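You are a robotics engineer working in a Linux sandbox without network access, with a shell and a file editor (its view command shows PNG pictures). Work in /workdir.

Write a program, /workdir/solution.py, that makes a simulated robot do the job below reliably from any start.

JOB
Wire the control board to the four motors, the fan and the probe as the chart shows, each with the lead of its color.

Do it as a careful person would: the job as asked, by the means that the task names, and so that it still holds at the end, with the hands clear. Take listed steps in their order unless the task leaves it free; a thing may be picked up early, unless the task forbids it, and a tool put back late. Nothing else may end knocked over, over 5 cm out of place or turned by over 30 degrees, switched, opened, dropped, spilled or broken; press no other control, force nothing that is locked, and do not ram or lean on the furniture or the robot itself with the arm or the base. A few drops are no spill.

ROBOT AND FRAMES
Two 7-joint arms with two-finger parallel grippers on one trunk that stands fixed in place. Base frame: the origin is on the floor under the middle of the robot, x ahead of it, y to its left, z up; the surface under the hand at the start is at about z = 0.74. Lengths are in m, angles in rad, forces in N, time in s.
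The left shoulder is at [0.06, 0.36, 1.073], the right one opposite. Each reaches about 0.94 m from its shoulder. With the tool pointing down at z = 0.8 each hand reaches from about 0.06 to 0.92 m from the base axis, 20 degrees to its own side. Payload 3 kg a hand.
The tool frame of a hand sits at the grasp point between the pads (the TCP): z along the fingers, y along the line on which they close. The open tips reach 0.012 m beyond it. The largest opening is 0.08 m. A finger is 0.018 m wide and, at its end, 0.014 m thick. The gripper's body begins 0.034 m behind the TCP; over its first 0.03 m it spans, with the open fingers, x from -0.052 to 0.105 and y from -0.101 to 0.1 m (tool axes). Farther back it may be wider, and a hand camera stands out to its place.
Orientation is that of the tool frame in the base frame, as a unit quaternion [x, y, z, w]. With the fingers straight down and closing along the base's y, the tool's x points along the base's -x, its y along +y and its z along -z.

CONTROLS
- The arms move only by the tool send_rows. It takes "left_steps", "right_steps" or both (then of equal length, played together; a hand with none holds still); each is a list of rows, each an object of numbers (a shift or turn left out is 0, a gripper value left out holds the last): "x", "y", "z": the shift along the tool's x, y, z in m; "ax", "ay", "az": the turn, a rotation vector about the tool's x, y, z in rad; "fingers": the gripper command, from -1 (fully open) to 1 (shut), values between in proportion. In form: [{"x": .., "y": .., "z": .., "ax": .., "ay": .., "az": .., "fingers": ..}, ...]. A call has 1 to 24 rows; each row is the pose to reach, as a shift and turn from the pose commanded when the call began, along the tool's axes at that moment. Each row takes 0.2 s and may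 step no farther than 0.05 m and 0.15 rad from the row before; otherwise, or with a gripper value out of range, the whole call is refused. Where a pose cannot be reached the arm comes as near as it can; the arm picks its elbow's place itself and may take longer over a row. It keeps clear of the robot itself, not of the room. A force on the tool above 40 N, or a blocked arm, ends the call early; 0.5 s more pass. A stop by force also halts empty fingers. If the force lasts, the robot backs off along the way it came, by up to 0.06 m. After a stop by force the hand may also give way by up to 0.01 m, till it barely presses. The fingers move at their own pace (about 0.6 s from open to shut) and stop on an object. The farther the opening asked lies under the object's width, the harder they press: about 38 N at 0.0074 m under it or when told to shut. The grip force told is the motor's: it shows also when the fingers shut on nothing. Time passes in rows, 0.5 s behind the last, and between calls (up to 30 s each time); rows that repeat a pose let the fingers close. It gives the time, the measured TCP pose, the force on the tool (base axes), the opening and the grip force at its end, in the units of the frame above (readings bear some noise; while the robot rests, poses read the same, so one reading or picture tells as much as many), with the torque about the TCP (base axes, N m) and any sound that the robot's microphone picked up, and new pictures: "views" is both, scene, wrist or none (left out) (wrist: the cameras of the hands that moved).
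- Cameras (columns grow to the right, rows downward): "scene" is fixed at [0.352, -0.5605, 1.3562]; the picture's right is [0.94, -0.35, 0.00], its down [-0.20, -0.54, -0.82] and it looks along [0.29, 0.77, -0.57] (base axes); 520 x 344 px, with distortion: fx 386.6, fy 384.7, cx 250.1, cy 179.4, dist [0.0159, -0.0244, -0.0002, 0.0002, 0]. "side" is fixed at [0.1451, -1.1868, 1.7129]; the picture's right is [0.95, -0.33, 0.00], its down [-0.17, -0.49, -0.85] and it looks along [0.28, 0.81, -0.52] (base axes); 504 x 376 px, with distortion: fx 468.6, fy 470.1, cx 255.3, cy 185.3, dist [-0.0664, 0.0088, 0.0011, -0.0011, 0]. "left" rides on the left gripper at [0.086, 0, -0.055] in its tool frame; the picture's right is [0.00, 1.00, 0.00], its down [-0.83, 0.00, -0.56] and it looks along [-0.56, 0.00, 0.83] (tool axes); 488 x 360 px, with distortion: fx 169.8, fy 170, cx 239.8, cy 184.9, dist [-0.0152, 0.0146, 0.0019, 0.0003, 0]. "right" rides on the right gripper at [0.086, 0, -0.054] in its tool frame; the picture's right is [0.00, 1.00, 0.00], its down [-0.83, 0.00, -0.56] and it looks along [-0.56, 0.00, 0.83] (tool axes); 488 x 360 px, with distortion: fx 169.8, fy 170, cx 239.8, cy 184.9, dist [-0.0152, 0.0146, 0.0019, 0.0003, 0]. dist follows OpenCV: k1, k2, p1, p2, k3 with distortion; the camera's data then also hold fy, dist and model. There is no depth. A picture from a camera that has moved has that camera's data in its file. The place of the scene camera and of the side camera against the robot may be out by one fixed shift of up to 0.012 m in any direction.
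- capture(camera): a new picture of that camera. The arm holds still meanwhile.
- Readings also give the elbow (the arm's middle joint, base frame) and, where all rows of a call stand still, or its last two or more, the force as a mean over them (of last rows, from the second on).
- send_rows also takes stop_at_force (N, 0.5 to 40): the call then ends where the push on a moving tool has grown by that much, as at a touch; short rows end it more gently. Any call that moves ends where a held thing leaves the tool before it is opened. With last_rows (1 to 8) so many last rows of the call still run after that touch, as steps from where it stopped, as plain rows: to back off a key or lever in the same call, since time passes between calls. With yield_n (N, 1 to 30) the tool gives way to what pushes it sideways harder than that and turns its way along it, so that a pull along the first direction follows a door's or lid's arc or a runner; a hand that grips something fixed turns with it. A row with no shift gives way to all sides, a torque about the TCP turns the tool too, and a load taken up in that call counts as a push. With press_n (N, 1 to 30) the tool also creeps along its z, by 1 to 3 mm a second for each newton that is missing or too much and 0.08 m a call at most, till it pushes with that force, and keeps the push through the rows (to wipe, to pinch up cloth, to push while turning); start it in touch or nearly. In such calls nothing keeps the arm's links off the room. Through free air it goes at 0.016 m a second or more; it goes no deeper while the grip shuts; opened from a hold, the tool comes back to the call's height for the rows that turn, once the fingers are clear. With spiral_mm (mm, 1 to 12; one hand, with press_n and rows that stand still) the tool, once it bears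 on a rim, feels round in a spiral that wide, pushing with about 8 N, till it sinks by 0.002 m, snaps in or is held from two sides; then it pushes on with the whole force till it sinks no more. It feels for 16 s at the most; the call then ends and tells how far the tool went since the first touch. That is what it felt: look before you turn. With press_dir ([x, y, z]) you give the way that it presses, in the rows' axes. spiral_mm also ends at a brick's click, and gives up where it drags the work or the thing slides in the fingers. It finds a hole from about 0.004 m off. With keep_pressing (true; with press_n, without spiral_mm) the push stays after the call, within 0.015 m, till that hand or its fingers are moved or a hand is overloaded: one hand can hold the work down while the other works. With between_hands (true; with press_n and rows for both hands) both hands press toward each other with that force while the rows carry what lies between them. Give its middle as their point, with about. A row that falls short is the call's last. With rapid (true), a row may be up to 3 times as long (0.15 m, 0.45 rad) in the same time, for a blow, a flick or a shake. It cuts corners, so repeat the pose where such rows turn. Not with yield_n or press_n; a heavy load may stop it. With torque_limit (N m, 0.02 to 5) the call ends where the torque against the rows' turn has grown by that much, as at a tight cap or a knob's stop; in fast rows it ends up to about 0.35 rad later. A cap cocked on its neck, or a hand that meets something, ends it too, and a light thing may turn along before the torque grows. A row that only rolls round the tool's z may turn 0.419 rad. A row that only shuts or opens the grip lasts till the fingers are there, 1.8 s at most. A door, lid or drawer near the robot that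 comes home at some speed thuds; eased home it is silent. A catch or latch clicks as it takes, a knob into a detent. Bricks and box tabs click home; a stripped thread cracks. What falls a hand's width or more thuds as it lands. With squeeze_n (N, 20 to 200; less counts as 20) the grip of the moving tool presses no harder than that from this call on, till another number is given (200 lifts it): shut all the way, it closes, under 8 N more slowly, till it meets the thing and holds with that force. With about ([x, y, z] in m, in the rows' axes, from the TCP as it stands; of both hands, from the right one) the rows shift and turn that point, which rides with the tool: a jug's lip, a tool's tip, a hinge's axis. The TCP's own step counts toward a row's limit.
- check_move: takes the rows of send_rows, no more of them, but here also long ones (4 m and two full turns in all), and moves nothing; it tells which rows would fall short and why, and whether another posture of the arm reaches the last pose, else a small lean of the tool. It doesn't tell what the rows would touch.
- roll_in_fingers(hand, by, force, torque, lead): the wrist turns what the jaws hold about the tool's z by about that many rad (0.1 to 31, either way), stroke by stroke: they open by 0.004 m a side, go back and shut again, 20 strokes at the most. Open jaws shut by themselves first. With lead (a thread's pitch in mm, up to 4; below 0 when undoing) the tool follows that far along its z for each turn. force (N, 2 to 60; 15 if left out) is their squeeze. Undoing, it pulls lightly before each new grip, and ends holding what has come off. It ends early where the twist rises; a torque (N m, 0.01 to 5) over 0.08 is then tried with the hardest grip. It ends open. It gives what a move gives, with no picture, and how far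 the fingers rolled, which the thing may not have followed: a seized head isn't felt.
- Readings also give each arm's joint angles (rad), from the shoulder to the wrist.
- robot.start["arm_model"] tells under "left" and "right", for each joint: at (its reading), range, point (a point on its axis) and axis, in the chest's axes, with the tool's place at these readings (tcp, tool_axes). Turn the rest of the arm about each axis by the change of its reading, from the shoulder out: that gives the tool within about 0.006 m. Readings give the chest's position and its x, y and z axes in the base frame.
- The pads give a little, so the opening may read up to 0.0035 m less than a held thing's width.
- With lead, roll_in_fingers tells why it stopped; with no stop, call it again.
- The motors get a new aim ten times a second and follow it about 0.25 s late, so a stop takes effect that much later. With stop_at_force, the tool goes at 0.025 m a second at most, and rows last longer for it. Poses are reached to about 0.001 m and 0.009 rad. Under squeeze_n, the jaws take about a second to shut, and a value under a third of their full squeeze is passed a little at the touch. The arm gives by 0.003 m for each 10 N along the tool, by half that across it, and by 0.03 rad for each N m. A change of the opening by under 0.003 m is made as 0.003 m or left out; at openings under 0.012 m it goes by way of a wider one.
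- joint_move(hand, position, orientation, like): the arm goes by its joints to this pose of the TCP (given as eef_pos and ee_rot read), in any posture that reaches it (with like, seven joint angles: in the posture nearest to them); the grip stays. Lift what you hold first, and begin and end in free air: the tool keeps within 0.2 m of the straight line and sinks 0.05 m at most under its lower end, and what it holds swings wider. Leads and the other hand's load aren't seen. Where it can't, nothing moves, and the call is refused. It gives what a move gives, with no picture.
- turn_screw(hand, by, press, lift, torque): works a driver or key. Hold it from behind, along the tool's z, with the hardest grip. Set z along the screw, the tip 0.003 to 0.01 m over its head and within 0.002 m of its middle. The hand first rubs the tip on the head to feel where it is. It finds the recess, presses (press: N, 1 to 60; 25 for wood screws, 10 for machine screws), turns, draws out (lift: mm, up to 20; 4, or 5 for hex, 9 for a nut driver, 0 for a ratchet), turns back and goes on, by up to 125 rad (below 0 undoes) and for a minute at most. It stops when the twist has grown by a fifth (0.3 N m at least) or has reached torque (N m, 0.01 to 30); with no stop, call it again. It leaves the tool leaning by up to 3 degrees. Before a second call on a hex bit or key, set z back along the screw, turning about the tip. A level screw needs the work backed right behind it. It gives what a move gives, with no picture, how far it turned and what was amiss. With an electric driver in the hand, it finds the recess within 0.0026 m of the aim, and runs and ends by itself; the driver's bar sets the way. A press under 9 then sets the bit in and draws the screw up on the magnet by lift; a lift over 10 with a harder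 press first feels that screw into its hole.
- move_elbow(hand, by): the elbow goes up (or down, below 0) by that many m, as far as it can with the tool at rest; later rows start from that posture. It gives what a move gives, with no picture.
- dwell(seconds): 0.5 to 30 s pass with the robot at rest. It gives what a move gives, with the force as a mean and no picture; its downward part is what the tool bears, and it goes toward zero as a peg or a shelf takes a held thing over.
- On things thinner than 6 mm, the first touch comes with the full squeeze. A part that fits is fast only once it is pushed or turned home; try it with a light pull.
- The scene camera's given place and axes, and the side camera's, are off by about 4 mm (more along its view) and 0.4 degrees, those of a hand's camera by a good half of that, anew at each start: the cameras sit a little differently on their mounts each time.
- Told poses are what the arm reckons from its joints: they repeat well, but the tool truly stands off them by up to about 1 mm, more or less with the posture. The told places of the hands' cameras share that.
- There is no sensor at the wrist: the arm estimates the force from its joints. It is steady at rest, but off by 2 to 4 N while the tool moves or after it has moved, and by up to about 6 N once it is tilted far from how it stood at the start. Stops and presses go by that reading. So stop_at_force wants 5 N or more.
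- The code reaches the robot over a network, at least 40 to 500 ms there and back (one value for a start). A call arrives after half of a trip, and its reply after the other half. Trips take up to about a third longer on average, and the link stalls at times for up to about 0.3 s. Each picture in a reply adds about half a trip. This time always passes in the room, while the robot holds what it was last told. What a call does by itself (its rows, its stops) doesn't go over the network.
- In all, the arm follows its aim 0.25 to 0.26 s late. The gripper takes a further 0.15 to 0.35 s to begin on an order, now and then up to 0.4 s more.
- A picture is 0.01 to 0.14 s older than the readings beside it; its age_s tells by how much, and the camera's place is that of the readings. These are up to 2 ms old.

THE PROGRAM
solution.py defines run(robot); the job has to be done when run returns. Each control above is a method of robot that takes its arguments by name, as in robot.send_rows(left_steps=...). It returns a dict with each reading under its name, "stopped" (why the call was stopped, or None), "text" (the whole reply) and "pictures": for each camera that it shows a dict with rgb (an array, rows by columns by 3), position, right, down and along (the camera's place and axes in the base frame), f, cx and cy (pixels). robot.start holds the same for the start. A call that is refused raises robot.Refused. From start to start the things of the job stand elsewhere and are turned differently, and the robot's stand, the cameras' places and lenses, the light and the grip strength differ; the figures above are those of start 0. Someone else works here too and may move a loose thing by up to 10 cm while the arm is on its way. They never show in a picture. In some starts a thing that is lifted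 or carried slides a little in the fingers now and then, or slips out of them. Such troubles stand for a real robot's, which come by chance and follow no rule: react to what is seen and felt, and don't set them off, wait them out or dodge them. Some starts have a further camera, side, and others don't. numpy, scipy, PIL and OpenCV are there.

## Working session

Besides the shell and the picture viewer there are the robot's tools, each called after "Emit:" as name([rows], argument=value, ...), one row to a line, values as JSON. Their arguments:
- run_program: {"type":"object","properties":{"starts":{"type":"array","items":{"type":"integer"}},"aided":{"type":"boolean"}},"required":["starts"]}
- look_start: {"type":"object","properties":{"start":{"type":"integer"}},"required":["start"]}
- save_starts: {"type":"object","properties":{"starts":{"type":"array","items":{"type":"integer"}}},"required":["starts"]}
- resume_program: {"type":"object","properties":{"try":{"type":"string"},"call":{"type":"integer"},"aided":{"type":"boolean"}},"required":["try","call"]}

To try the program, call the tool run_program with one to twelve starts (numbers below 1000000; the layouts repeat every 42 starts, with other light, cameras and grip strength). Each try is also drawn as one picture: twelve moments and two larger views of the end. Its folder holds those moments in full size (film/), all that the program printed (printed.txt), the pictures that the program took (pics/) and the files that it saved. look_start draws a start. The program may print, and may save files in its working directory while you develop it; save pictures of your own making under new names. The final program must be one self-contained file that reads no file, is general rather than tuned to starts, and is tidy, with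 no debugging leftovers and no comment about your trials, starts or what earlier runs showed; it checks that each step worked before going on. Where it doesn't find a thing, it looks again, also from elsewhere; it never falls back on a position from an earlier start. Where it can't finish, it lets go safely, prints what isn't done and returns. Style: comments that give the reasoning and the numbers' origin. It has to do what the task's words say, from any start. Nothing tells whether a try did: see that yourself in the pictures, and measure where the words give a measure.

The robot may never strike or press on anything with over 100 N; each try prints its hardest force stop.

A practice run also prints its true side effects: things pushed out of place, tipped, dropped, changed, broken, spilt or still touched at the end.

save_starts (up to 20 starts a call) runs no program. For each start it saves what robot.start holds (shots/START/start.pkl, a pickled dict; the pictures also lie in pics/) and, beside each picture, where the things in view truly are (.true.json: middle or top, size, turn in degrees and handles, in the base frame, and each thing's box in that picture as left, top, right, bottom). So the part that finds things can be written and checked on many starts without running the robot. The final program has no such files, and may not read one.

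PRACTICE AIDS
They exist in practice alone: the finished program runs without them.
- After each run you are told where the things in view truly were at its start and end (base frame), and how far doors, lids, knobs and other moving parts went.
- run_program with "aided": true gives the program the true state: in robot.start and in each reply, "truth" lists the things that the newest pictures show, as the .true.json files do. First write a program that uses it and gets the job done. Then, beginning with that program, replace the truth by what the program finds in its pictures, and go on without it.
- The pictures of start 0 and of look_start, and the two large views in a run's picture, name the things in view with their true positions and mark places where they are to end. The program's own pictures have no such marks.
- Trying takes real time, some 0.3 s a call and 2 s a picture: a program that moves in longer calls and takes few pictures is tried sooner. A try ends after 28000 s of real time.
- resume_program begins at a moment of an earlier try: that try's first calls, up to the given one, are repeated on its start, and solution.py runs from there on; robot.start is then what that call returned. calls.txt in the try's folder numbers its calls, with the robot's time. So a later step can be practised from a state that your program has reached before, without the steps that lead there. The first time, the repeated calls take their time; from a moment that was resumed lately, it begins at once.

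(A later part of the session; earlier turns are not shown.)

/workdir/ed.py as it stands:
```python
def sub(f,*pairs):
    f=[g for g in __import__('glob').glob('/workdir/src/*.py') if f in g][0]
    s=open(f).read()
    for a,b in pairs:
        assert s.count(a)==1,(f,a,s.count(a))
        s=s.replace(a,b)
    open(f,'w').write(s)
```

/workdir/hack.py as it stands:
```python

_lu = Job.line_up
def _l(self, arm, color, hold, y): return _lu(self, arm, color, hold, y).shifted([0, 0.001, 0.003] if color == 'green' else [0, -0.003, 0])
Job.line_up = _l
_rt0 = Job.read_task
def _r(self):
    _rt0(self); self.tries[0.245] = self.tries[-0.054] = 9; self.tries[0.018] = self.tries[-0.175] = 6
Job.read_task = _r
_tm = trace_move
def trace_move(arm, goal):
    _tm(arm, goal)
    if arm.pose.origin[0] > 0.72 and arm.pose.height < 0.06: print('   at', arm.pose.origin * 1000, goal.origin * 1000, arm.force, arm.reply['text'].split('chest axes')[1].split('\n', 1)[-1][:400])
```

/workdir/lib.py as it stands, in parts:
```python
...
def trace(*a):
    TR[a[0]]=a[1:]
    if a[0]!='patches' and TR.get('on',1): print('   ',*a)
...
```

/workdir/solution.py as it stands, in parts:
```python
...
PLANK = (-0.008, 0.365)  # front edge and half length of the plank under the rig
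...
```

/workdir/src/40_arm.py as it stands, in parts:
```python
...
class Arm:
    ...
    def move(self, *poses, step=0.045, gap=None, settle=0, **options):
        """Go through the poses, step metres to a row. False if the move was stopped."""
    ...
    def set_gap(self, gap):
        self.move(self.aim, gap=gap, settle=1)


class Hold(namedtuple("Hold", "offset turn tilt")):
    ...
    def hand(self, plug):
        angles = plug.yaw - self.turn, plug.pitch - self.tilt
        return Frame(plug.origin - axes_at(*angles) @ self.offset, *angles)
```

```bash
cd /workdir && cat src/10_view.py src/20_rig.py
```

```text
# ---------------------------------------------------------------------------- geometry, pictures
def unit(angle):
    """The level direction at that bearing."""
    return np.array([np.cos(angle), np.sin(angle), 0.0])


def wrap(angle):
    return (angle + np.pi) % (2 * np.pi) - np.pi


def axes_at(yaw, pitch=0.0, roll=0.0):
    """Axes (columns) ahead, left and up of a thing at that bearing, its front raised by pitch."""
    return Rotation.from_euler("ZYX", [yaw, -pitch, roll]).as_matrix()


def grid(*values):
    """All combinations of the given coordinates, one to a row."""
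    return np.stack(np.meshgrid(*values, indexing="ij"), -1).reshape(-1, len(values)).astype(float)


def sample(image, uv, outside=0.0):
    """The image's values at the pixels uv (any leading shape), interpolated."""
    if image.ndim == 3:
        return np.stack([sample(image[..., c], uv, outside) for c in range(image.shape[2])], -1)
    return ndimage.map_coordinates(image, [uv[..., 1], uv[..., 0]], order=1, cval=outside)


def ramp(x, zero, one):
    """A soft threshold: 0 at x = zero, 1 at x = one."""
    return np.clip((x - zero) / (one - zero), 0.0, 1.0)


class View:
    """A picture with its camera. mount is the camera's true shift (its own axes) and roll."""

    def __init__(self, picture, mount=np.zeros(4), table_rgb=None):
        told = np.array([picture["right"], picture["down"], picture["along"]], float)
        self.position = np.asarray(picture["position"], float) + mount[:3] @ told
        self.axes = axes_at(mount[3]).T @ told
        self.focal = np.array([picture["f"], picture.get("fy", picture["f"])])
        self.centre = np.array([picture["cx"], picture["cy"]])
        self.dist = np.asarray(picture.get("dist", np.zeros(5)), float)
        self.pixels = picture["rgb"]
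        if table_rgb is not None:
            self.table_rgb = table_rgb

    def project(self, points):
        """Pixels of base-frame points; what lies far outside the view goes to -1e4."""
        p = (np.asarray(points) - self.position) @ self.axes.T
        x, y = (p[..., i] / np.maximum(p[..., 2], 1e-4) for i in (0, 1))
        k1, k2, p1, p2, k3 = self.dist
        r2 = x * x + y * y
        gain = 1 + r2 * (k1 + r2 * (k2 + r2 * k3))
        bent = np.stack([x * gain + 2 * p1 * x * y + p2 * (r2 + 2 * x * x),
                         y * gain + p1 * (r2 + 2 * y * y) + 2 * p2 * x * y], -1)
        return np.where(r2[..., None] < 4.0, bent * self.focal + self.centre, -1e4)

    def at(self, image, points, outside=0.0):
        """The values that a per-pixel map has where these points appear."""
        return sample(image, self.project(points), outside)

    @cached_property
    def rgb(self):
        return self.pixels.astype(np.float32)

    @cached_property
    def grey(self):
        return self.rgb.mean(2)

    @cached_property
    def table_rgb(self):
        """The bench's color. It fills the first rows, which look down past the fingers."""
        height, width = self.grey.shape
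        pixels = self.rgb[:height * 2 // 5:2, width // 6:-width // 6:2].reshape(-1, 3)
        tint = pixels / (pixels.sum(1, keepdims=True) + 1)
        off = np.linalg.norm(tint - np.median(tint, axis=0), axis=1)
        return np.median(pixels[off <= max(0.06, np.median(off))], axis=0)  # without the leads

    @cached_property
    def balanced(self):
        return (self.rgb + 1) * TABLE_RGB / (self.table_rgb + 1)

    @cached_property
    def masks(self):
        """For each lead color, and for black, how surely each pixel shows it (0 to 1)."""
        hue, saturation, value = cv2.split(cv2.cvtColor(self.balanced, cv2.COLOR_RGB2HSV))
        masks = {}
        for color, (middle, tolerance, least) in HUES.items():
            off = np.abs((hue - middle + 180) % 360 - 180)
            masks[color] = (ramp(off, tolerance + 2, tolerance - 2) * ramp(value, 0.12, 0.25)
                            * ramp(saturation, least - 0.08, least + 0.08))
        # The bench stays bluish even where it shines, white plastic is warm even in shade.
        warmth = (self.balanced[..., 0] - self.balanced[..., 2]) / value
        masks["white"] = (ramp(warmth + 0.15 * np.maximum(value - 1.2, 0), -0.04, 0.05)
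                          * ramp(value, 0.7, 1.0) * ramp(saturation, 0.38, 0.28))
        masks["black"] = ramp(value, 0.75, 0.45) * ramp(warmth, -0.22, -0.08) * ramp(saturation, 0.6, 0.4)
        return masks


def find_pad_corners(view, position, axes, gap):
    """Where the corner between black pad and light finger shows: (points, pixels, contrast).

    Both edges at that corner have the finger behind them, so the background does not matter.
    """
    points, pixels, contrasts = [], [], []
    for side in (-1, 1):
        corner = np.array([PAD_CORNER[0], side * (gap / 2 + PAD_CORNER[1]), PAD_CORNER[2]])
        edges = []
        for along in ([0, 0, 1], [-1, 0, 0]):
            line = corner + np.outer(np.linspace(0.002, 0.015, 12), along)
            uv = view.project(position + line @ axes.T)
            normal = (uv[-1] - uv[0])[::-1] * [1, -1]
            edges.append((uv, normal * side * np.sign(normal[0]) / np.linalg.norm(normal)))
        shift = np.zeros(2)
        for reach, step, half in ((18, 1.0, 1.5), (1.5, 0.1, 0.8)):
            steps = np.arange(-reach, reach + step / 2, step)
            shifts = (shift + grid(steps, steps))[:, None]
            score = 1.0
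            for uv, normal in edges:
                rise = (sample(view.grey, uv + shifts + half * normal)
                        - sample(view.grey, uv + shifts - half * normal))
                score = score * np.maximum(rise.mean(1) - rise.std(1), 0)
            shift = shifts[score.argmax(), 0]
        points.append(position + axes @ corner)
        pixels.append(view.project(points[-1]) + shift)
        contrasts.append(np.sqrt(score.max()))
    return np.array(points), np.array(pixels), min(contrasts)


def measure_mount(picture, position, axes, gap):
    """How a hand camera truly sits, from where its own pads show; None if they are not found."""
    points, pixels, contrast = find_pad_corners(View(picture), position, axes, gap)
    mount = least_squares(lambda m: (View(picture, m).project(points) - pixels).ravel(),
                          np.zeros(4), x_scale=1e-3).x
    plausible = contrast > 8 and np.abs(mount[:3]).max() < 0.012 and abs(mount[3]) < 0.025
    return mount if plausible else None


# ------------------------------------------------------------------------ the rig and the chart
class Frame:
    """A place and its axes, to go between a thing's own coordinates and the base frame."""

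    def __init__(self, origin, yaw, pitch=0.0, roll=0.0):
        self.origin = np.array(origin, float)
        self.yaw, self.pitch, self.roll = wrap(yaw), pitch, roll
        self.axes = axes_at(yaw, pitch, roll)
        self.ahead = self.axes[:, 0]
        self.height = self.origin[2] - TABLE_ABOUT  # over the bench
        self.numbers = np.r_[self.origin, self.yaw, pitch, roll]

    @classmethod
    def of(cls, numbers):
        return cls(numbers[:3], *numbers[3:])

    def point(self, local):
        return self.origin + np.asarray(local) @ self.axes.T

    def local(self, points):
        return (np.asarray(points) - self.origin) @ self.axes

    def shifted(self, by):
        return Frame(self.origin + by, self.yaw, self.pitch, self.roll)

    def at_height(self, height):
        return self.shifted((height - self.height) * UP)


def distance(one, other):
    return np.linalg.norm(one.origin - other.origin)


def find_board(view):
    """The rig's frame, to a few millimetres, from the board's green top; None if not seen."""
    step = 0.002
    xs, ys = np.arange(0.3, 1.1, step), np.arange(-0.6, 0.8, step)
    top = TABLE_ABOUT + SOCKET_HEIGHT + PCB_MIDDLE[2]
    red, green, blue = (view.at(view.rgb, grid(xs, ys, [top])) + 5).T
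    mask = ((green > 1.35 * red) & (green > 1.15 * blue)).reshape(len(xs), -1).astype(np.uint8)
    mask = cv2.morphologyEx(mask, cv2.MORPH_CLOSE, np.ones((9, 9)))  # bridges the heat sinks
    mask = cv2.morphologyEx(mask, cv2.MORPH_OPEN, np.ones((5, 5)))  # drops the green lead
    for outline in cv2.findContours(mask, cv2.RETR_EXTERNAL, cv2.CHAIN_APPROX_NONE)[0]:
        corners = cv2.boxPoints(cv2.minAreaRect(outline))[:, ::-1] * step + [xs[0], ys[0]]
        short, long = sorted(np.diff(corners[:3], axis=0), key=np.linalg.norm)
        if np.allclose([np.linalg.norm(long), np.linalg.norm(short)], PCB_SIZE, atol=0.018):
            yaw = np.arctan(-long[0] / long[1])
            return Frame(np.r_[corners.mean(0), top] - axes_at(yaw) @ PCB_MIDDLE, yaw)
    return None


def face_patch(view, rig, y, z, half_width, half_height, step):
    """A grey picture of part of the socket face, as seen square on."""
    across, down = (np.arange(-round(h / step), round(h / step) + 1) * step
                    for h in (half_width, half_height))
    points = rig.point(grid([0.0], y - across, z - down))
    return view.at(view.grey, points).reshape(len(across), -1).T.astype(np.float32)


def find_socket(view, rig, y, reach):
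    """The middle of the empty socket within reach of y on the face, and how well it matches."""
    step, half = 0.0002, (0.0084, 0.0062)
    across, down = np.meshgrid(*(np.arange(-round(h / step), round(h / step) + 1) * step for h in half))
    outward = np.maximum(np.abs(across) - SOCKET_RIM[0] / 2, np.abs(down) - SOCKET_RIM[1] / 2)
    pixel = np.linalg.norm(rig.point([0, y, 0]) - view.position) / view.focal[0]
    patch = face_patch(view, rig, y, 0.0, half[0] + reach, half[1] + reach, step)
    patch = ndimage.gaussian_filter(patch, 0.4 * pixel / step)
    match = -1.0
    # The board's face is dark and a device's is grey; light may or may not fall into the hole.
    for hole, face in grid([0.1, 0.3], [0.25 if y in PORTS else 0.6]):
        model = np.where(outward < -0.0004, hole, np.where(outward < 0.0004, 1.0, face))
        model = ndimage.gaussian_filter(model, 0.9 * pixel / step, mode="nearest").astype(np.float32)
        match = np.maximum(match, cv2.matchTemplate(patch, model, cv2.TM_CCOEFF_NORMED))
    row, column = np.unravel_index(match.argmax(), match.shape) - np.array(match.shape) // 2
    return rig.point([0.0, y - column * step, -row * step]), float(match.max())


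def fit_rig(rig, sightings):
    """The rig's frame that best explains the (view, y, point) sightings, and their misses in px."""
    def misses(x):
        moved = Frame(rig.origin + x[:3], rig.yaw + x[3])
        return np.concatenate([view.project(moved.point([0, y, 0])) - view.project(point)
                               for view, y, point in sightings])
    # A weak pull to the old frame keeps the fit determined while few sockets are known.
    x = least_squares(lambda x: np.r_[misses(x) / 0.5, x / [0.006, 0.006, 0.004, 0.03]],
                      np.zeros(4), loss="soft_l1", x_scale=1e-3).x
    return Frame(rig.origin + x[:3], rig.yaw + x[3]), np.linalg.norm(misses(x).reshape(-1, 2), axis=1)


def lettering(text, width, height, blur):
    """Bold light text that fills a box of that size, with a margin of 4 px."""
    canvas = np.zeros((90, 400), np.uint8)
    cv2.putText(canvas, text, (15, 65), cv2.FONT_HERSHEY_SIMPLEX, 1.8, 255, 7, cv2.LINE_AA)
    left, top, across, down = cv2.boundingRect(canvas)
    ink = cv2.resize(canvas[top:top + down, left:left + across], (round(width), round(height)),
                     interpolation=cv2.INTER_AREA)
    return ndimage.gaussian_filter(np.pad(ink.astype(np.float32), 4), blur, mode="constant")


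def likenesses(patch, words):
    """How much the light lettering in a patch looks like each word, whole and by its first letter."""
    # A light margin that reaches into the patch fills whole rows or columns; letters don't.
    patch = patch - np.maximum(patch.min(1)[:, None], patch.min(0)[None, :])
    patch = np.pad(np.maximum(patch - np.percentile(patch, 15), 0), 10).astype(np.float32)
    rows, columns = np.nonzero(patch >= 0.45 * np.percentile(patch, 99.5))
    (top, bottom), (left, right) = (np.percentile(i, [0.3, 99.7]).astype(int) for i in (rows, columns))
    height, width = bottom + 1 - top, right + 1 - left
    if min(height, width) < 10 or min(top, left) < 10:
        return np.zeros(len(words))

    def match(text, widths):
        window = np.pad(patch, ((0, 0), (0, height)))[top - 8:bottom + 9, left - 8:left + round(max(widths)) + 8]
        return max(cv2.matchTemplate(window, lettering(text, *size), cv2.TM_CCOEFF_NORMED).max()
                   for size in grid(widths, height * np.array([0.85, 0.93, 1]), height * np.array([0.05, 0.1])))

    # A letter is about 0.85 times as wide as high.
    return [match(word, [width - 2, width + 2]) + 2 * match(word[0], height * np.array([0.65, 0.75, 0.85, 0.95]))
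            - abs(np.log(width / height / 0.85 / len(word))) for word in words]


def read_words(patches, words):
    """Which of the words each patch shows, each being used once; None if that is in doubt."""
    likeness = np.array([likenesses(patch, words) for patch in patches])
    rows, chosen = linear_sum_assignment(-likeness)
    best = likeness[rows, chosen]
    # What is lost by swapping any two answers shows how sure the reading is.
    loss = best[:, None] + best[None, :] - likeness[:, chosen] - likeness[:, chosen].T
    np.fill_diagonal(loss, np.inf)
    trace("read", chosen, best.min(), loss.min())
    return list(chosen) if best.min() > 1.5 and loss.min() > 0.12 else None


def read_labels(rig, views):
    """Name -> y of six sockets, from the labels over them; views holds a view for each y."""
    patches = [face_patch(view, rig, y, LABEL_RISE, 0.017 if y in PORTS else 0.021, 0.0068, 0.0002)
               for y, view in views.items()]
    order = read_words(patches, NAMES)
    return order and {NAMES[i]: y for i, y in zip(order, views)}


def chart_cells(view):
    """The chart's five colored cells from top to bottom: (color, left end, right end) in px."""
    bars = {}
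    for color in HUES:
        # Opening drops the colored fringes of sharp edges, closing fills in the lettering.
        mask = cv2.morphologyEx((view.masks[color] > 0.3).astype(np.uint8), cv2.MORPH_OPEN, np.ones((3, 3)))
        mask = cv2.morphologyEx(mask, cv2.MORPH_CLOSE, np.ones((1, 71)))
        bars[color] = []
        for outline in cv2.findContours(mask, cv2.RETR_EXTERNAL, cv2.CHAIN_APPROX_NONE)[0]:
            left, top, width, height = cv2.boundingRect(outline)
            if width > 40 and height > 4 and width > 3 * height:  # a cell is about 80 by 12 px
                u, v = outline[:, 0].T
                # A hand camera hangs upside down: the chart's left is the picture's right.
                ends = [[u[near].mean(), (v[near].min() + v[near].max()) / 2]
                        for near in (u > left + width - 5, u < left + 4)]
                bars[color].append(np.array(ends))
    if not all(bars.values()):
        return None
    red = max(bars["red"], key=lambda ends: ends[0, 0] - ends[1, 0])
    cells = [(color, *min(found, key=lambda ends: np.abs(ends - red)[:, 0].sum()))
             for color, found in bars.items()]
    return sorted(cells, key=lambda cell: -cell[1][1])


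def read_chart(view):
    """The chart's rows as (board port, lead color, device); None if it cannot be read."""
    cells = chart_cells(view)
    if cells is None:
        return None
    ends = np.array([end for cell in cells for end in cell[1:]])

    def patch(to_pixels, row, left, right):
        """Part of a row. Chart units: the color column spans -0.5 to 0.5, rows are 1 apart."""
        across, down = np.arange(left, right, 0.004), np.arange(row - 0.3, row + 0.3, 0.016)
        uv = cv2.perspectiveTransform(grid(across, down)[None], to_pixels)[0]
        return sample(view.grey, uv).reshape(len(across), -1).T

    # The white cell does not stand out from the sheet. Its row is the one that leaves the others
    # evenly spaced and has a dark port cell beside a light lead cell.
    options = []
    for white in range(6):
        places = np.array([[side, row] for row in range(6) if row != white for side in (-0.5, 0.5)])
        to_pixels = cv2.findHomography(places, ends)[0]
        if to_pixels is not None and np.abs(cv2.perspectiveTransform(places[None], to_pixels)[0] - ends).max() < 3.5:
            light, dark = (np.median(patch(to_pixels, white, *span)) for span in ((-0.45, 0.45), (-1.15, -0.58)))
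            options.append((light / (dark + 1), white, to_pixels))
    if not options:
        return None
    _, white, to_pixels = max(options, key=lambda option: option[0])
    colors = [cell[0] for cell in cells]
    colors.insert(white, "white")
    trace("patches", [patch(to_pixels, row, -1.4, 1.5) for row in range(6)])
    ports = read_words([patch(to_pixels, row, -1.17, -0.55) for row in range(6)], NAMES)
    devices = read_words([patch(to_pixels, row, 0.55, 1.19) for row in range(6)], CHART_NAMES)
    if ports is None or devices is None:
        return None
    return [(NAMES[p], color, NAMES[d]) for p, color, d in zip(ports, colors, devices)]
```

```bash
cd /workdir && cat src/30_plug.py
```

```text
# ---------------------------------------------------------------------------------------- plugs
def crosses_box(eye, points, low, high, before=np.inf):
    """Whether the sight lines to points pass through a box; with before=1, ahead of the points."""
    with np.errstate(divide="ignore", invalid="ignore"):
        a, b = ((corner - eye) / (points - eye) for corner in (low, high))
    enter, leave = np.minimum(a, b).max(1), np.maximum(a, b).min(1)
    return (enter < leave) & (enter < before)


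# Test points in the plug's frame: in the body, just round it, on the nose, the sleeve and the cord.
IN_BODY = np.r_[grid([-12, -6, 0, 6, 12], [-6, 0, 6], [6]), grid([-12, 0, 12], [-6, 6], [-5])] / 1000
ROUND_BODY = np.r_[grid([-12, -4, 4, 12], [-10.5, 10.5], [-7, 8]), grid([-17, 17], [-7.5, 7.5], [-7, 8])] / 1000
ON_NOSE = grid([18, 20.5], [-2.5, 2.5], [3]) / 1000
ON_SLEEVE = grid([-22, -19.5, -17], [0], [1]) / 1000
ON_CORD = grid([-34, -31, -28], [0], [-1]) / 1000


def plug_scores(view, color, origins, yaw):
    """How much a level plug at each origin looks like the picture: 1 is a perfect match."""
    frame = Frame(origins.mean(0), yaw)
    eye = frame.local(view.position)

    def share(name, local):
        if not len(local):
            return 0.5
        return view.at(view.masks[name], origins[:, None] + local @ frame.axes.T).mean(1)

    def clear(local, margin, before=np.inf):
        return local[~crosses_box(eye, local, -BODY - margin, BODY + margin, before)]

    body = share(color, IN_BODY) - share(color, clear(ROUND_BODY, 0.001))
    nose = share("white", clear(ON_NOSE, 0.0005, 1))
    sleeve = share("black", clear(ON_SLEEVE, 0.0005, 1))
    return 0.55 * body + 0.12 * nose + 0.2 * sleeve + 0.13 * share(color, ON_CORD)


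def match_plug(views, color, near):
    """The level plug close to a point that matches the views best: (score, frame)."""
    def search(plug, step, turns, rises=(0.0,)):
        steps = np.arange(-2, 3) * step
        sight = views[0].position - plug.origin
        origins = plug.origin + grid(steps, steps, rises) @ [[1, 0, 0], [0, 1, 0], sight / sight[2]]
        yaws = plug.yaw + np.radians(turns)
        scores = np.mean([[plug_scores(view, color, origins, yaw) for yaw in yaws] for view in views], axis=0)
        turn, place = np.unravel_index(scores.argmax(), scores.shape)
        return scores.max(), Frame(origins[place], yaws[turn])

    rises = (0.0, 0.004, 0.008, 0.013, 0.018) if len(views) > 1 else (0.0,)  # it may lie on other leads
    rough = search(Frame(near, 0.0), 0.004, np.arange(0, 360, 15), rises)[1]
    # The rough steps may miss the thin parts that tell front from back, so both ways are tried.
    better = search(rough, 0.0015, np.r_[-12:13:4, 168:193:4])[1]
    return search(better, 0.0006, (-3, 0, 3))


def in_sight(view, points, margin=0):
    """Whether points show in the part of a hand's picture that its fingers never cover."""
    u, v = np.moveaxis(view.project(points), -1, 0)
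    return (u > margin) & (u < view.grey.shape[1] - 1 - margin) & (v > margin) & (v < FINGER_ROW - margin)


def plain_to_see(view, rig, points, margin):
    """Whether points on the bench show well enough: not behind the rig, and from 28 degrees or more."""
    eye, local = rig.local(view.position), rig.local(points)
    steep = (eye - local)[:, 2] > np.sin(np.radians(28)) * np.linalg.norm(eye - local, axis=1)
    return in_sight(view, points, margin) & steep & ~crosses_box(eye, local, *RIG_BOX, 1)


def find_plugs(view, rig, color, seated):
    """The loose plugs of that color on the bench as (score, frame), best first."""
    step = 0.003
    xs, ys = np.arange(-BENCH_DEPTH, 0.08, step), np.arange(-0.62, 0.62, step)
    points = rig.point(grid(xs, ys, [BODY[2] - SOCKET_HEIGHT]))
    usable = plain_to_see(view, rig, points, 0)
    for plug in seated:
        usable &= ~crosses_box(plug.local(view.position), plug.local(points), -BODY - 0.002, BODY + 0.002)
    cover = np.zeros(len(points))
    cover[usable] = view.at(view.masks[color], points[usable])
    # Blurred by 5 mm, a 16 mm body keeps 0.85 of its color and a 4 mm cord only a third.
    cover = ndimage.gaussian_filter(cover.reshape(len(xs), -1), 0.005 / step).ravel()
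    found = []
    for _ in range(8):
        if cover.max() < 0.5:
            break
        near = points[cover.argmax()]
        cover[np.linalg.norm(points - near, axis=1) < 0.018] = 0
        if in_sight(view, near, 15):
            found.append(match_plug([view], color, near))
    plugs = []
    for score, frame in sorted(found, key=lambda item: -item[0]):
        if score > 0.2 and all(distance(frame, other) > 0.014 for _, other in plugs):
            plugs.append((score, frame))
    return plugs


def crossings(view, rig, upper, lower):
    """How much shows one lead crossing over another, where it cuts a gap into a straight stretch."""
    points = rig.point(grid(np.arange(-BENCH_DEPTH, -0.02, 0.002), np.arange(-0.5, 0.5, 0.002),
                            [2 * CORD_RADIUS - SOCKET_HEIGHT]))
    points = points[in_sight(view, points, 20)]
    points = points[view.at(view.masks[upper], points) > 0.8]
    lines = np.array([np.outer(np.arange(0.006, 0.025, 0.003), unit(angle)) for angle in np.arange(0, np.pi, 0.1)])
    before, after = (view.at(view.masks[lower], points[:, None, None] + side * lines).mean(2) for side in (-1, 1))
    return np.sum(np.minimum(before, after).max(1) > 0.6)


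def box_outline(eye, low, high, count):
    """Points on the edges that bound a box as seen from eye, each with its edge's direction."""
    middle, half = np.add(low, high) / 2, np.subtract(high, low) / 2
    rows = []
    for k in range(3):
        i, j = (k + 1) % 3, (k + 2) % 3
        for a, b in grid([-1, 1], [-1, 1]):
            if (a * (eye - middle)[i] > half[i]) != (b * (eye - middle)[j] > half[j]):
                for t in np.linspace(-0.8, 0.8, count):
                    point = middle.copy()
                    point[[i, j, k]] += a * half[i], b * half[j], t * half[k]
                    rows.append(np.r_[point, np.eye(3)[k]])
    return np.array(rows)


def plug_outline(eye, color):
    """The outline of what shows the plug's color, in its frame: (points, directions)."""
    body = (EDGE_ROUNDING - BODY, BODY - EDGE_ROUNDING)
    rows = box_outline(eye, *body, 6)
    if color == "white":  # the light grey nose does not stand out from this body
        nose = box_outline(eye, *NOSE_BOX, 3)
        rows = np.r_[rows[~crosses_box(eye, rows[:, :3], *NOSE_BOX)], nose[~crosses_box(eye, nose[:, :3], *body)]]
    rows = rows[~crosses_box(eye, rows[:, :3], *SLEEVE_BOX)]
    return rows[:, :3], rows[:, 3:]


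def find_edges(view, color, plug, reach):
    """A plug's outline within reach pixels of where it should be.

    Gives points on it (plug frame), the edge's pixel and normal for each, and which were seen.
    """
    local, directions = plug_outline(plug.local(view.position), color)
    uv = view.project(plug.point(local))
    normals = (view.project(plug.point(local + 0.001 * directions)) - uv)[:, ::-1] * [1, -1]
    normals /= np.linalg.norm(normals, axis=1, keepdims=True) + 1e-9
    normals *= np.sign(((uv - view.project(plug.origin)) * normals).sum(1))[:, None]
    steps = np.arange(-reach, reach + 0.01, 0.125)

    def profile(image, offset):
        return sample(image, uv[:, None] + (steps[:, None] + offset) * normals[:, None])

    # An edge is a jump in the picture with the plug's color inside it and not outside.
    mask = view.masks[color]
    jump = np.linalg.norm(profile(view.balanced, 0.75) - profile(view.balanced, -0.75), axis=2)
    leaves = profile(mask, -2.0) * (1 - np.minimum(profile(mask, 2.0), profile(mask, 3.5)))
    strength = ndimage.gaussian_filter1d(jump, 4, axis=1) * ramp(leaves, 0.1, 0.5)
    return local, uv + steps[strength.argmax(1), None] * normals, normals, strength.max(1) > 0.08


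def fit_outline(views, color, plug, spread, reaches):
    """Fit the body's outline to the pictures' edges: (frame, share of the outline that is met).

    The plug is where it is said to be, give or take spread (along, across, up, yaw, pitch, roll);
    reaches lists how many pixels to search in each round.
    """
    def frame_of(x):
        return Frame.of(plug.numbers + np.r_[axes_at(plug.yaw) @ x[:3], x[3:]])

    def misses(x):
        frame = frame_of(x)
        return np.concatenate([((view.project(frame.point(local)) - pixels) * normals).sum(1)[seen]
                               for view, (local, pixels, normals, seen) in zip(views, edges)])

    x = np.zeros(6)
    for reach in reaches:
        edges = [find_edges(view, color, frame_of(x), reach) for view in views]
        x = least_squares(lambda x: np.r_[misses(x) / 0.7, x / spread], x, loss="soft_l1", x_scale=spread).x
    return frame_of(x), np.sum(np.abs(misses(x)) < 1.2) / sum(len(edge[0]) for edge in edges)


def refine_lying(views, color, plug):
    """A loose plug, which may lie askew on other leads."""
    return fit_outline(views, color, plug, [0.002, 0.002, 0.002, 0.1, 0.08, 0.08], (3.5, 2.5, 1.5))


def refine_held(view, color, plug):
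    """A plug between the pads, which leave it free only to slide and tip."""
    return fit_outline([view], color, plug, [0.001, 0.0006, 0.002, 0.02, 0.05, 0.005], (7, 4, 2))


def refine_seated(view, color, plug):
    """A plug in a socket, which leaves it free only to stand out."""
    return fit_outline([view], color, plug, [0.003, 0.001, 0.001, 0.02, 0.02, 0.02], (5, 3, 1.5))


def cord_in_fingers(view, color, hand):
    """Whether another lead runs between the fingers: on its way out it covers a pad or the plug."""
    spots = grid([-PAD_CORNER[0]], np.arange(-0.0145, 0.0146, 0.0005), np.arange(-0.007, 0.013, 0.0005))
    low = spots[:, 2] < 0.002
    for name in set(COLORS) - {color}:
        # Higher up only the pads count, and not for white, since their tops may shine.
        used = low if name == "white" else low | (np.abs(spots[:, 1]) > BODY[1])
        if view.at(view.masks[name], hand.point(spots[used])).sum() > 80:  # 5 mm of cord
            return True
    return False


def follow_cord(views, color, plug):
    """The first 8 cm of a plug's cord, as frames 5 mm apart that point along it to the plug.

    The cord is stiff enough for that stretch to be an arc; the one that the views show is taken.
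    """
    step = 0.005
    length = np.arange(1, 17) * step
    arcs = grid(np.arange(-0.3, 0.31, 0.05), np.arange(-30, 31, 1.0), np.arange(-0.2, 0.31, 0.05))
    turn, bend, slope = arcs.T[..., None]
    yaws = plug.yaw + turn + bend * length
    x, y, z = plug.point([SLEEVE_END, 0, 0])
    points = np.stack([x - step * np.cumsum(np.cos(yaws), 1), y - step * np.cumsum(np.sin(yaws), 1),
                       np.maximum(z + slope * length, TABLE_ABOUT + CORD_RADIUS)], -1)
    shows = np.mean([view.at(ndimage.gaussian_filter(view.masks[color], 1.5), points) for view in views], 0)
    best = shows.sum(1).argmax()
    return [Frame(point, yaw) for point, yaw, seen in zip(points[best], yaws[best], shows[best]) if seen > 0.4]


def in_other_leads(views, color, points):
    """Which points lie in a lead of another color: all views that see them show it there."""
    seen = np.array([in_sight(view, points) for view in views])
    taken = np.zeros(len(points), bool)
    for name in set(COLORS) - {color}:
        shows = np.array([view.at(view.masks[name], points) > 0.3 for view in views])
        taken |= (shows | ~seen).all(0)
    return taken & (seen.sum(0) > 1)


def cord_course(one, other):
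    """About where the cord between two plugs runs: a cubic curve of the cord's length."""
    t = np.linspace(0, 1, 40)[:, None]
    a, b = (plug.point([SLEEVE_END, 0, 0]) for plug in (one, other))
    for pull in np.arange(0.3, 0.0, -0.01):
        curve = ((1 - t) ** 3 * a + 3 * (1 - t) ** 2 * t * (a - pull * one.ahead)
                 + 3 * (1 - t) * t ** 2 * (b - pull * other.ahead) + t ** 3 * b)
        if np.linalg.norm(np.diff(curve, axis=0), axis=1).sum() < CORD_LENGTH:
            break
    return curve
```

```bash
cd /workdir && cp -r src tmp/src_before_tidy && cat > src/00_head.py <<'EOF'
"""Wire a control board to four motors, a fan and a probe as the chart behind them shows.

All seeing is done with the hand cameras. The chart and the labels over the sockets tell which
lead goes where. The leads lie tangled, so they are wired one by one, the topmost first. Each plug
is looked at from three sides, taken from above, measured in the fingers against its socket and
pushed in till it snaps. A plug that is covered, turned away or beyond one arm's reach is first
laid on a bare spot. At the end every plug is looked at in its socket.

Lengths are in m, angles in rad, forces in N.
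"""
from collections import Counter, namedtuple
from contextlib import suppress
from functools import cached_property
from itertools import combinations, pairwise, permutations

import cv2
import numpy as np
from scipy import ndimage
from scipy.optimize import least_squares, linear_sum_assignment
from scipy.spatial.transform import Rotation

UP = np.array([0.0, 0.0, 1.0])

# The bench, and the rig (board and devices on their plank), measured in rectified close-ups.
# The rig's frame: origin on the socket face in the middle of the board, at socket height;
# x into the face, y to the left, z up.
TABLE_ABOUT = 0.74  # from the robot's description
BENCH_DEPTH = 0.32  # the bench ends a little farther than this in front of the sockets
SOCKET_HEIGHT = 0.030
SOCKET_RIM = (0.0124, 0.0090)  # the thin bright rim round each socket
PORTS = (0.090, 0.054, 0.018, -0.018, -0.054, -0.090)  # y of the board's sockets
DEVICES = (0.315, 0.245, 0.175, -0.175, -0.245, -0.315)  # y of the devices' sockets
LABEL_RISE = 0.019  # a label's middle over its socket
PCB_SIZE, PCB_MIDDLE = (0.218, 0.072), (0.044, 0.0, 0.023)
PLANK_FRONT, PLANK_HALF = -0.008, 0.365
RIG_BOX = ([0.0, -PLANK_HALF, -SOCKET_HEIGHT], [0.1, PLANK_HALF, 0.072])  # up to the probe's top
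NAMES = ("X", "Y", "Z", "E", "FAN", "PROBE")
CHART_NAMES = ("X MOTOR", "Y MOTOR", "Z MOTOR", "E MOTOR", "FAN", "PROBE")

# Colors, once a picture is scaled so that the bench top reads TABLE_RGB:
# hue and its tolerance in degrees, and the saturation half way between bench or wood and plastic.
TABLE_RGB = np.array([0.90, 1.0, 1.065], np.float32)
HUES = {"red": (3, 11, 0.52), "orange": (24, 10, 0.60), "yellow": (46, 11, 0.60),
        "green": (128, 38, 0.30), "blue": (214, 14, 0.52)}
COLORS = (*HUES, "white")

# A lead, measured in close-ups. A plug's frame: origin in the middle of its body, x to the nose.
BODY = np.array([0.014, 0.008, 0.007])  # half sizes
EDGE_ROUNDING = 0.0003  # the rounded edges pull the outline in by this much
NOSE_LENGTH = 0.009
TIP = BODY[0] + NOSE_LENGTH
SLEEVE_END = -0.025  # where the cord leaves the black sleeve
NOSE_BOX = ([BODY[0], -0.005, -0.003], [TIP - 0.0003, 0.005, 0.003])
SLEEVE_BOX = ([SLEEVE_END - 0.01, -0.004, -0.003], [-BODY[0], 0.004, 0.003])  # with the cord's start
CORD_LENGTH, CORD_RADIUS = 0.42, 0.002

# The hand. Sizes are from the robot's description, or measured in its own camera's pictures.
PAD_CORNER = (0.0098, 0.0089, -0.0053)  # tool frame; y counts from the pad's gripping face
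FINGER_ROW = 222  # the fingertips begin past this row of the hand's picture
LEAN = np.radians(15)  # fingers that lean this much toward the rig reach 5 cm farther
ELBOW_TWIST = -0.2  # the third joint; below zero the elbow leans inward
GRIP = np.array([-0.0035, 0.0, 0.011])  # the TCP on a plug; the tips end over cords on the bench

# Heights of the TCP over the bench.
CARRY_HEIGHT = 0.066  # a held plug clears the seated ones by 10 mm
HOVER = 0.088  # the fingers clear seated plugs, the hand's body clears the rig
OVER_RIG = 0.125  # the fingers clear the probe, the rig's tallest part

# Openings of the fingers. The pads give, so a grip reads about 1 mm under the true width.
WIDE_OPEN = 0.08
SET_FREE = 0.04  # a plug that its cord swings round cannot jam in this opening
AROUND_PLUG = 0.023  # 3.5 mm to spare on each side, too little for a cord
AROUND_CORD = 0.014
PLUG_GAPS = (0.0143, 0.0162)  # on a plug's width and nothing else
ON_SIDE_GAPS = (0.0123, 0.0143)  # on its height
EMPTY = 0.0015  # a cord still reads 0.0025

SURE = 0.65  # a score that needs a plug's body, sleeve and nose or cord all to show
MOST_TRIES = 7  # for one socket; laying its plug elsewhere counts as a try
MOST_STEPS = 60  # five for each socket
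EOF
cat ed.py; python - <<'EOF'
from ed import sub
sub('job',
 ("boxes = [(PLANK[0], 0.0, PLANK[1], -0.022), (0.0, 0.0, 0.34, 0.028), (0.008, self.probe, 0.008, 0.072)]",
  "boxes = [(PLANK_FRONT, 0.0, PLANK_HALF, -0.022), (0.0, 0.0, 0.34, 0.028), (0.008, self.probe, 0.008, 0.072)]"),
 ('arm.move(arm.aim, gap=WIDE_OPEN, settle=1, views="wrist")','arm.set_gap(WIDE_OPEN)'),
 ('snapped |= "snap" in arm.reply["text"]','snapped |= arm.heard("snap")'),
 ('''        snapped = "heard: snap" in arm.reply["text"]
        arm.aim = arm.pose
        trace("push", 28, snapped, arm.force)
        return snapped
''','''        arm.aim = arm.pose  # the search has moved the commanded pose
        trace("push", 28, arm.heard("snap"), arm.force)
        return arm.heard("snap")
'''))
sub('arm',
 ('self.heard_pop |= "pop" in reply.get("text", "")','self.heard_pop |= self.heard("pop")'),
 ('''    def view(self):
''','''    def heard(self, sound):
        """Whether the microphone picked up that sound during the last move."""
        return any(line.startswith("heard") and sound in line for line in self.reply.get("text", "").splitlines())

    def view(self):
'''))
EOF
grep -ho "heard[^']*" runs/0*/trace.txt | sort | uniq -c; awk 'length>110 && !/trace/ {print FILENAME": "FNR": "length}' src/*.py; python --version
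```

```text
def sub(f,*pairs):
    f=[g for g in __import__('glob').glob('/workdir/src/*.py') if f in g][0]
    s=open(f).read()
    for a,b in pairs:
        assert s.count(a)==1,(f,a,s.count(a))
        s=s.replace(a,b)
    open(f,'w').write(s)
      1 heard: pop
    345 heard: snap
      4 heard: thud
src/20_rig.py: 114: 113
src/20_rig.py: 116: 112
src/20_rig.py: 119: 113
src/20_rig.py: 186: 117
src/20_rig.py: 187: 113
src/30_plug.py: 14: 112
src/30_plug.py: 103: 115
src/30_plug.py: 104: 114
src/30_plug.py: 129: 114
src/30_plug.py: 220: 111
src/40_arm.py: 40: 114
src/40_arm.py: 92: 114
src/40_arm.py: 103: 112
src/40_arm.py: 107: 114
src/50_job.py: 140: 125
src/50_job.py: 172: 111
src/50_job.py: 223: 116
src/50_job.py: 226: 114
src/50_job.py: 241: 133
src/50_job.py: 257: 119
src/50_job.py: 268: 124
src/50_job.py: 311: 139
src/50_job.py: 316: 111
src/50_job.py: 336: 113
src/50_job.py: 345: 116
src/50_job.py: 346: 118
src/50_job.py: 349: 127
src/50_job.py: 351: 113
src/50_job.py: 410: 117
src/50_job.py: 417: 111
src/50_job.py: 426: 113
src/50_job.py: 436: 112
src/50_job.py: 443: 111
Python 3.13.15
```

```bash
cd /workdir && python build.py
```

```text
1378 lines
```

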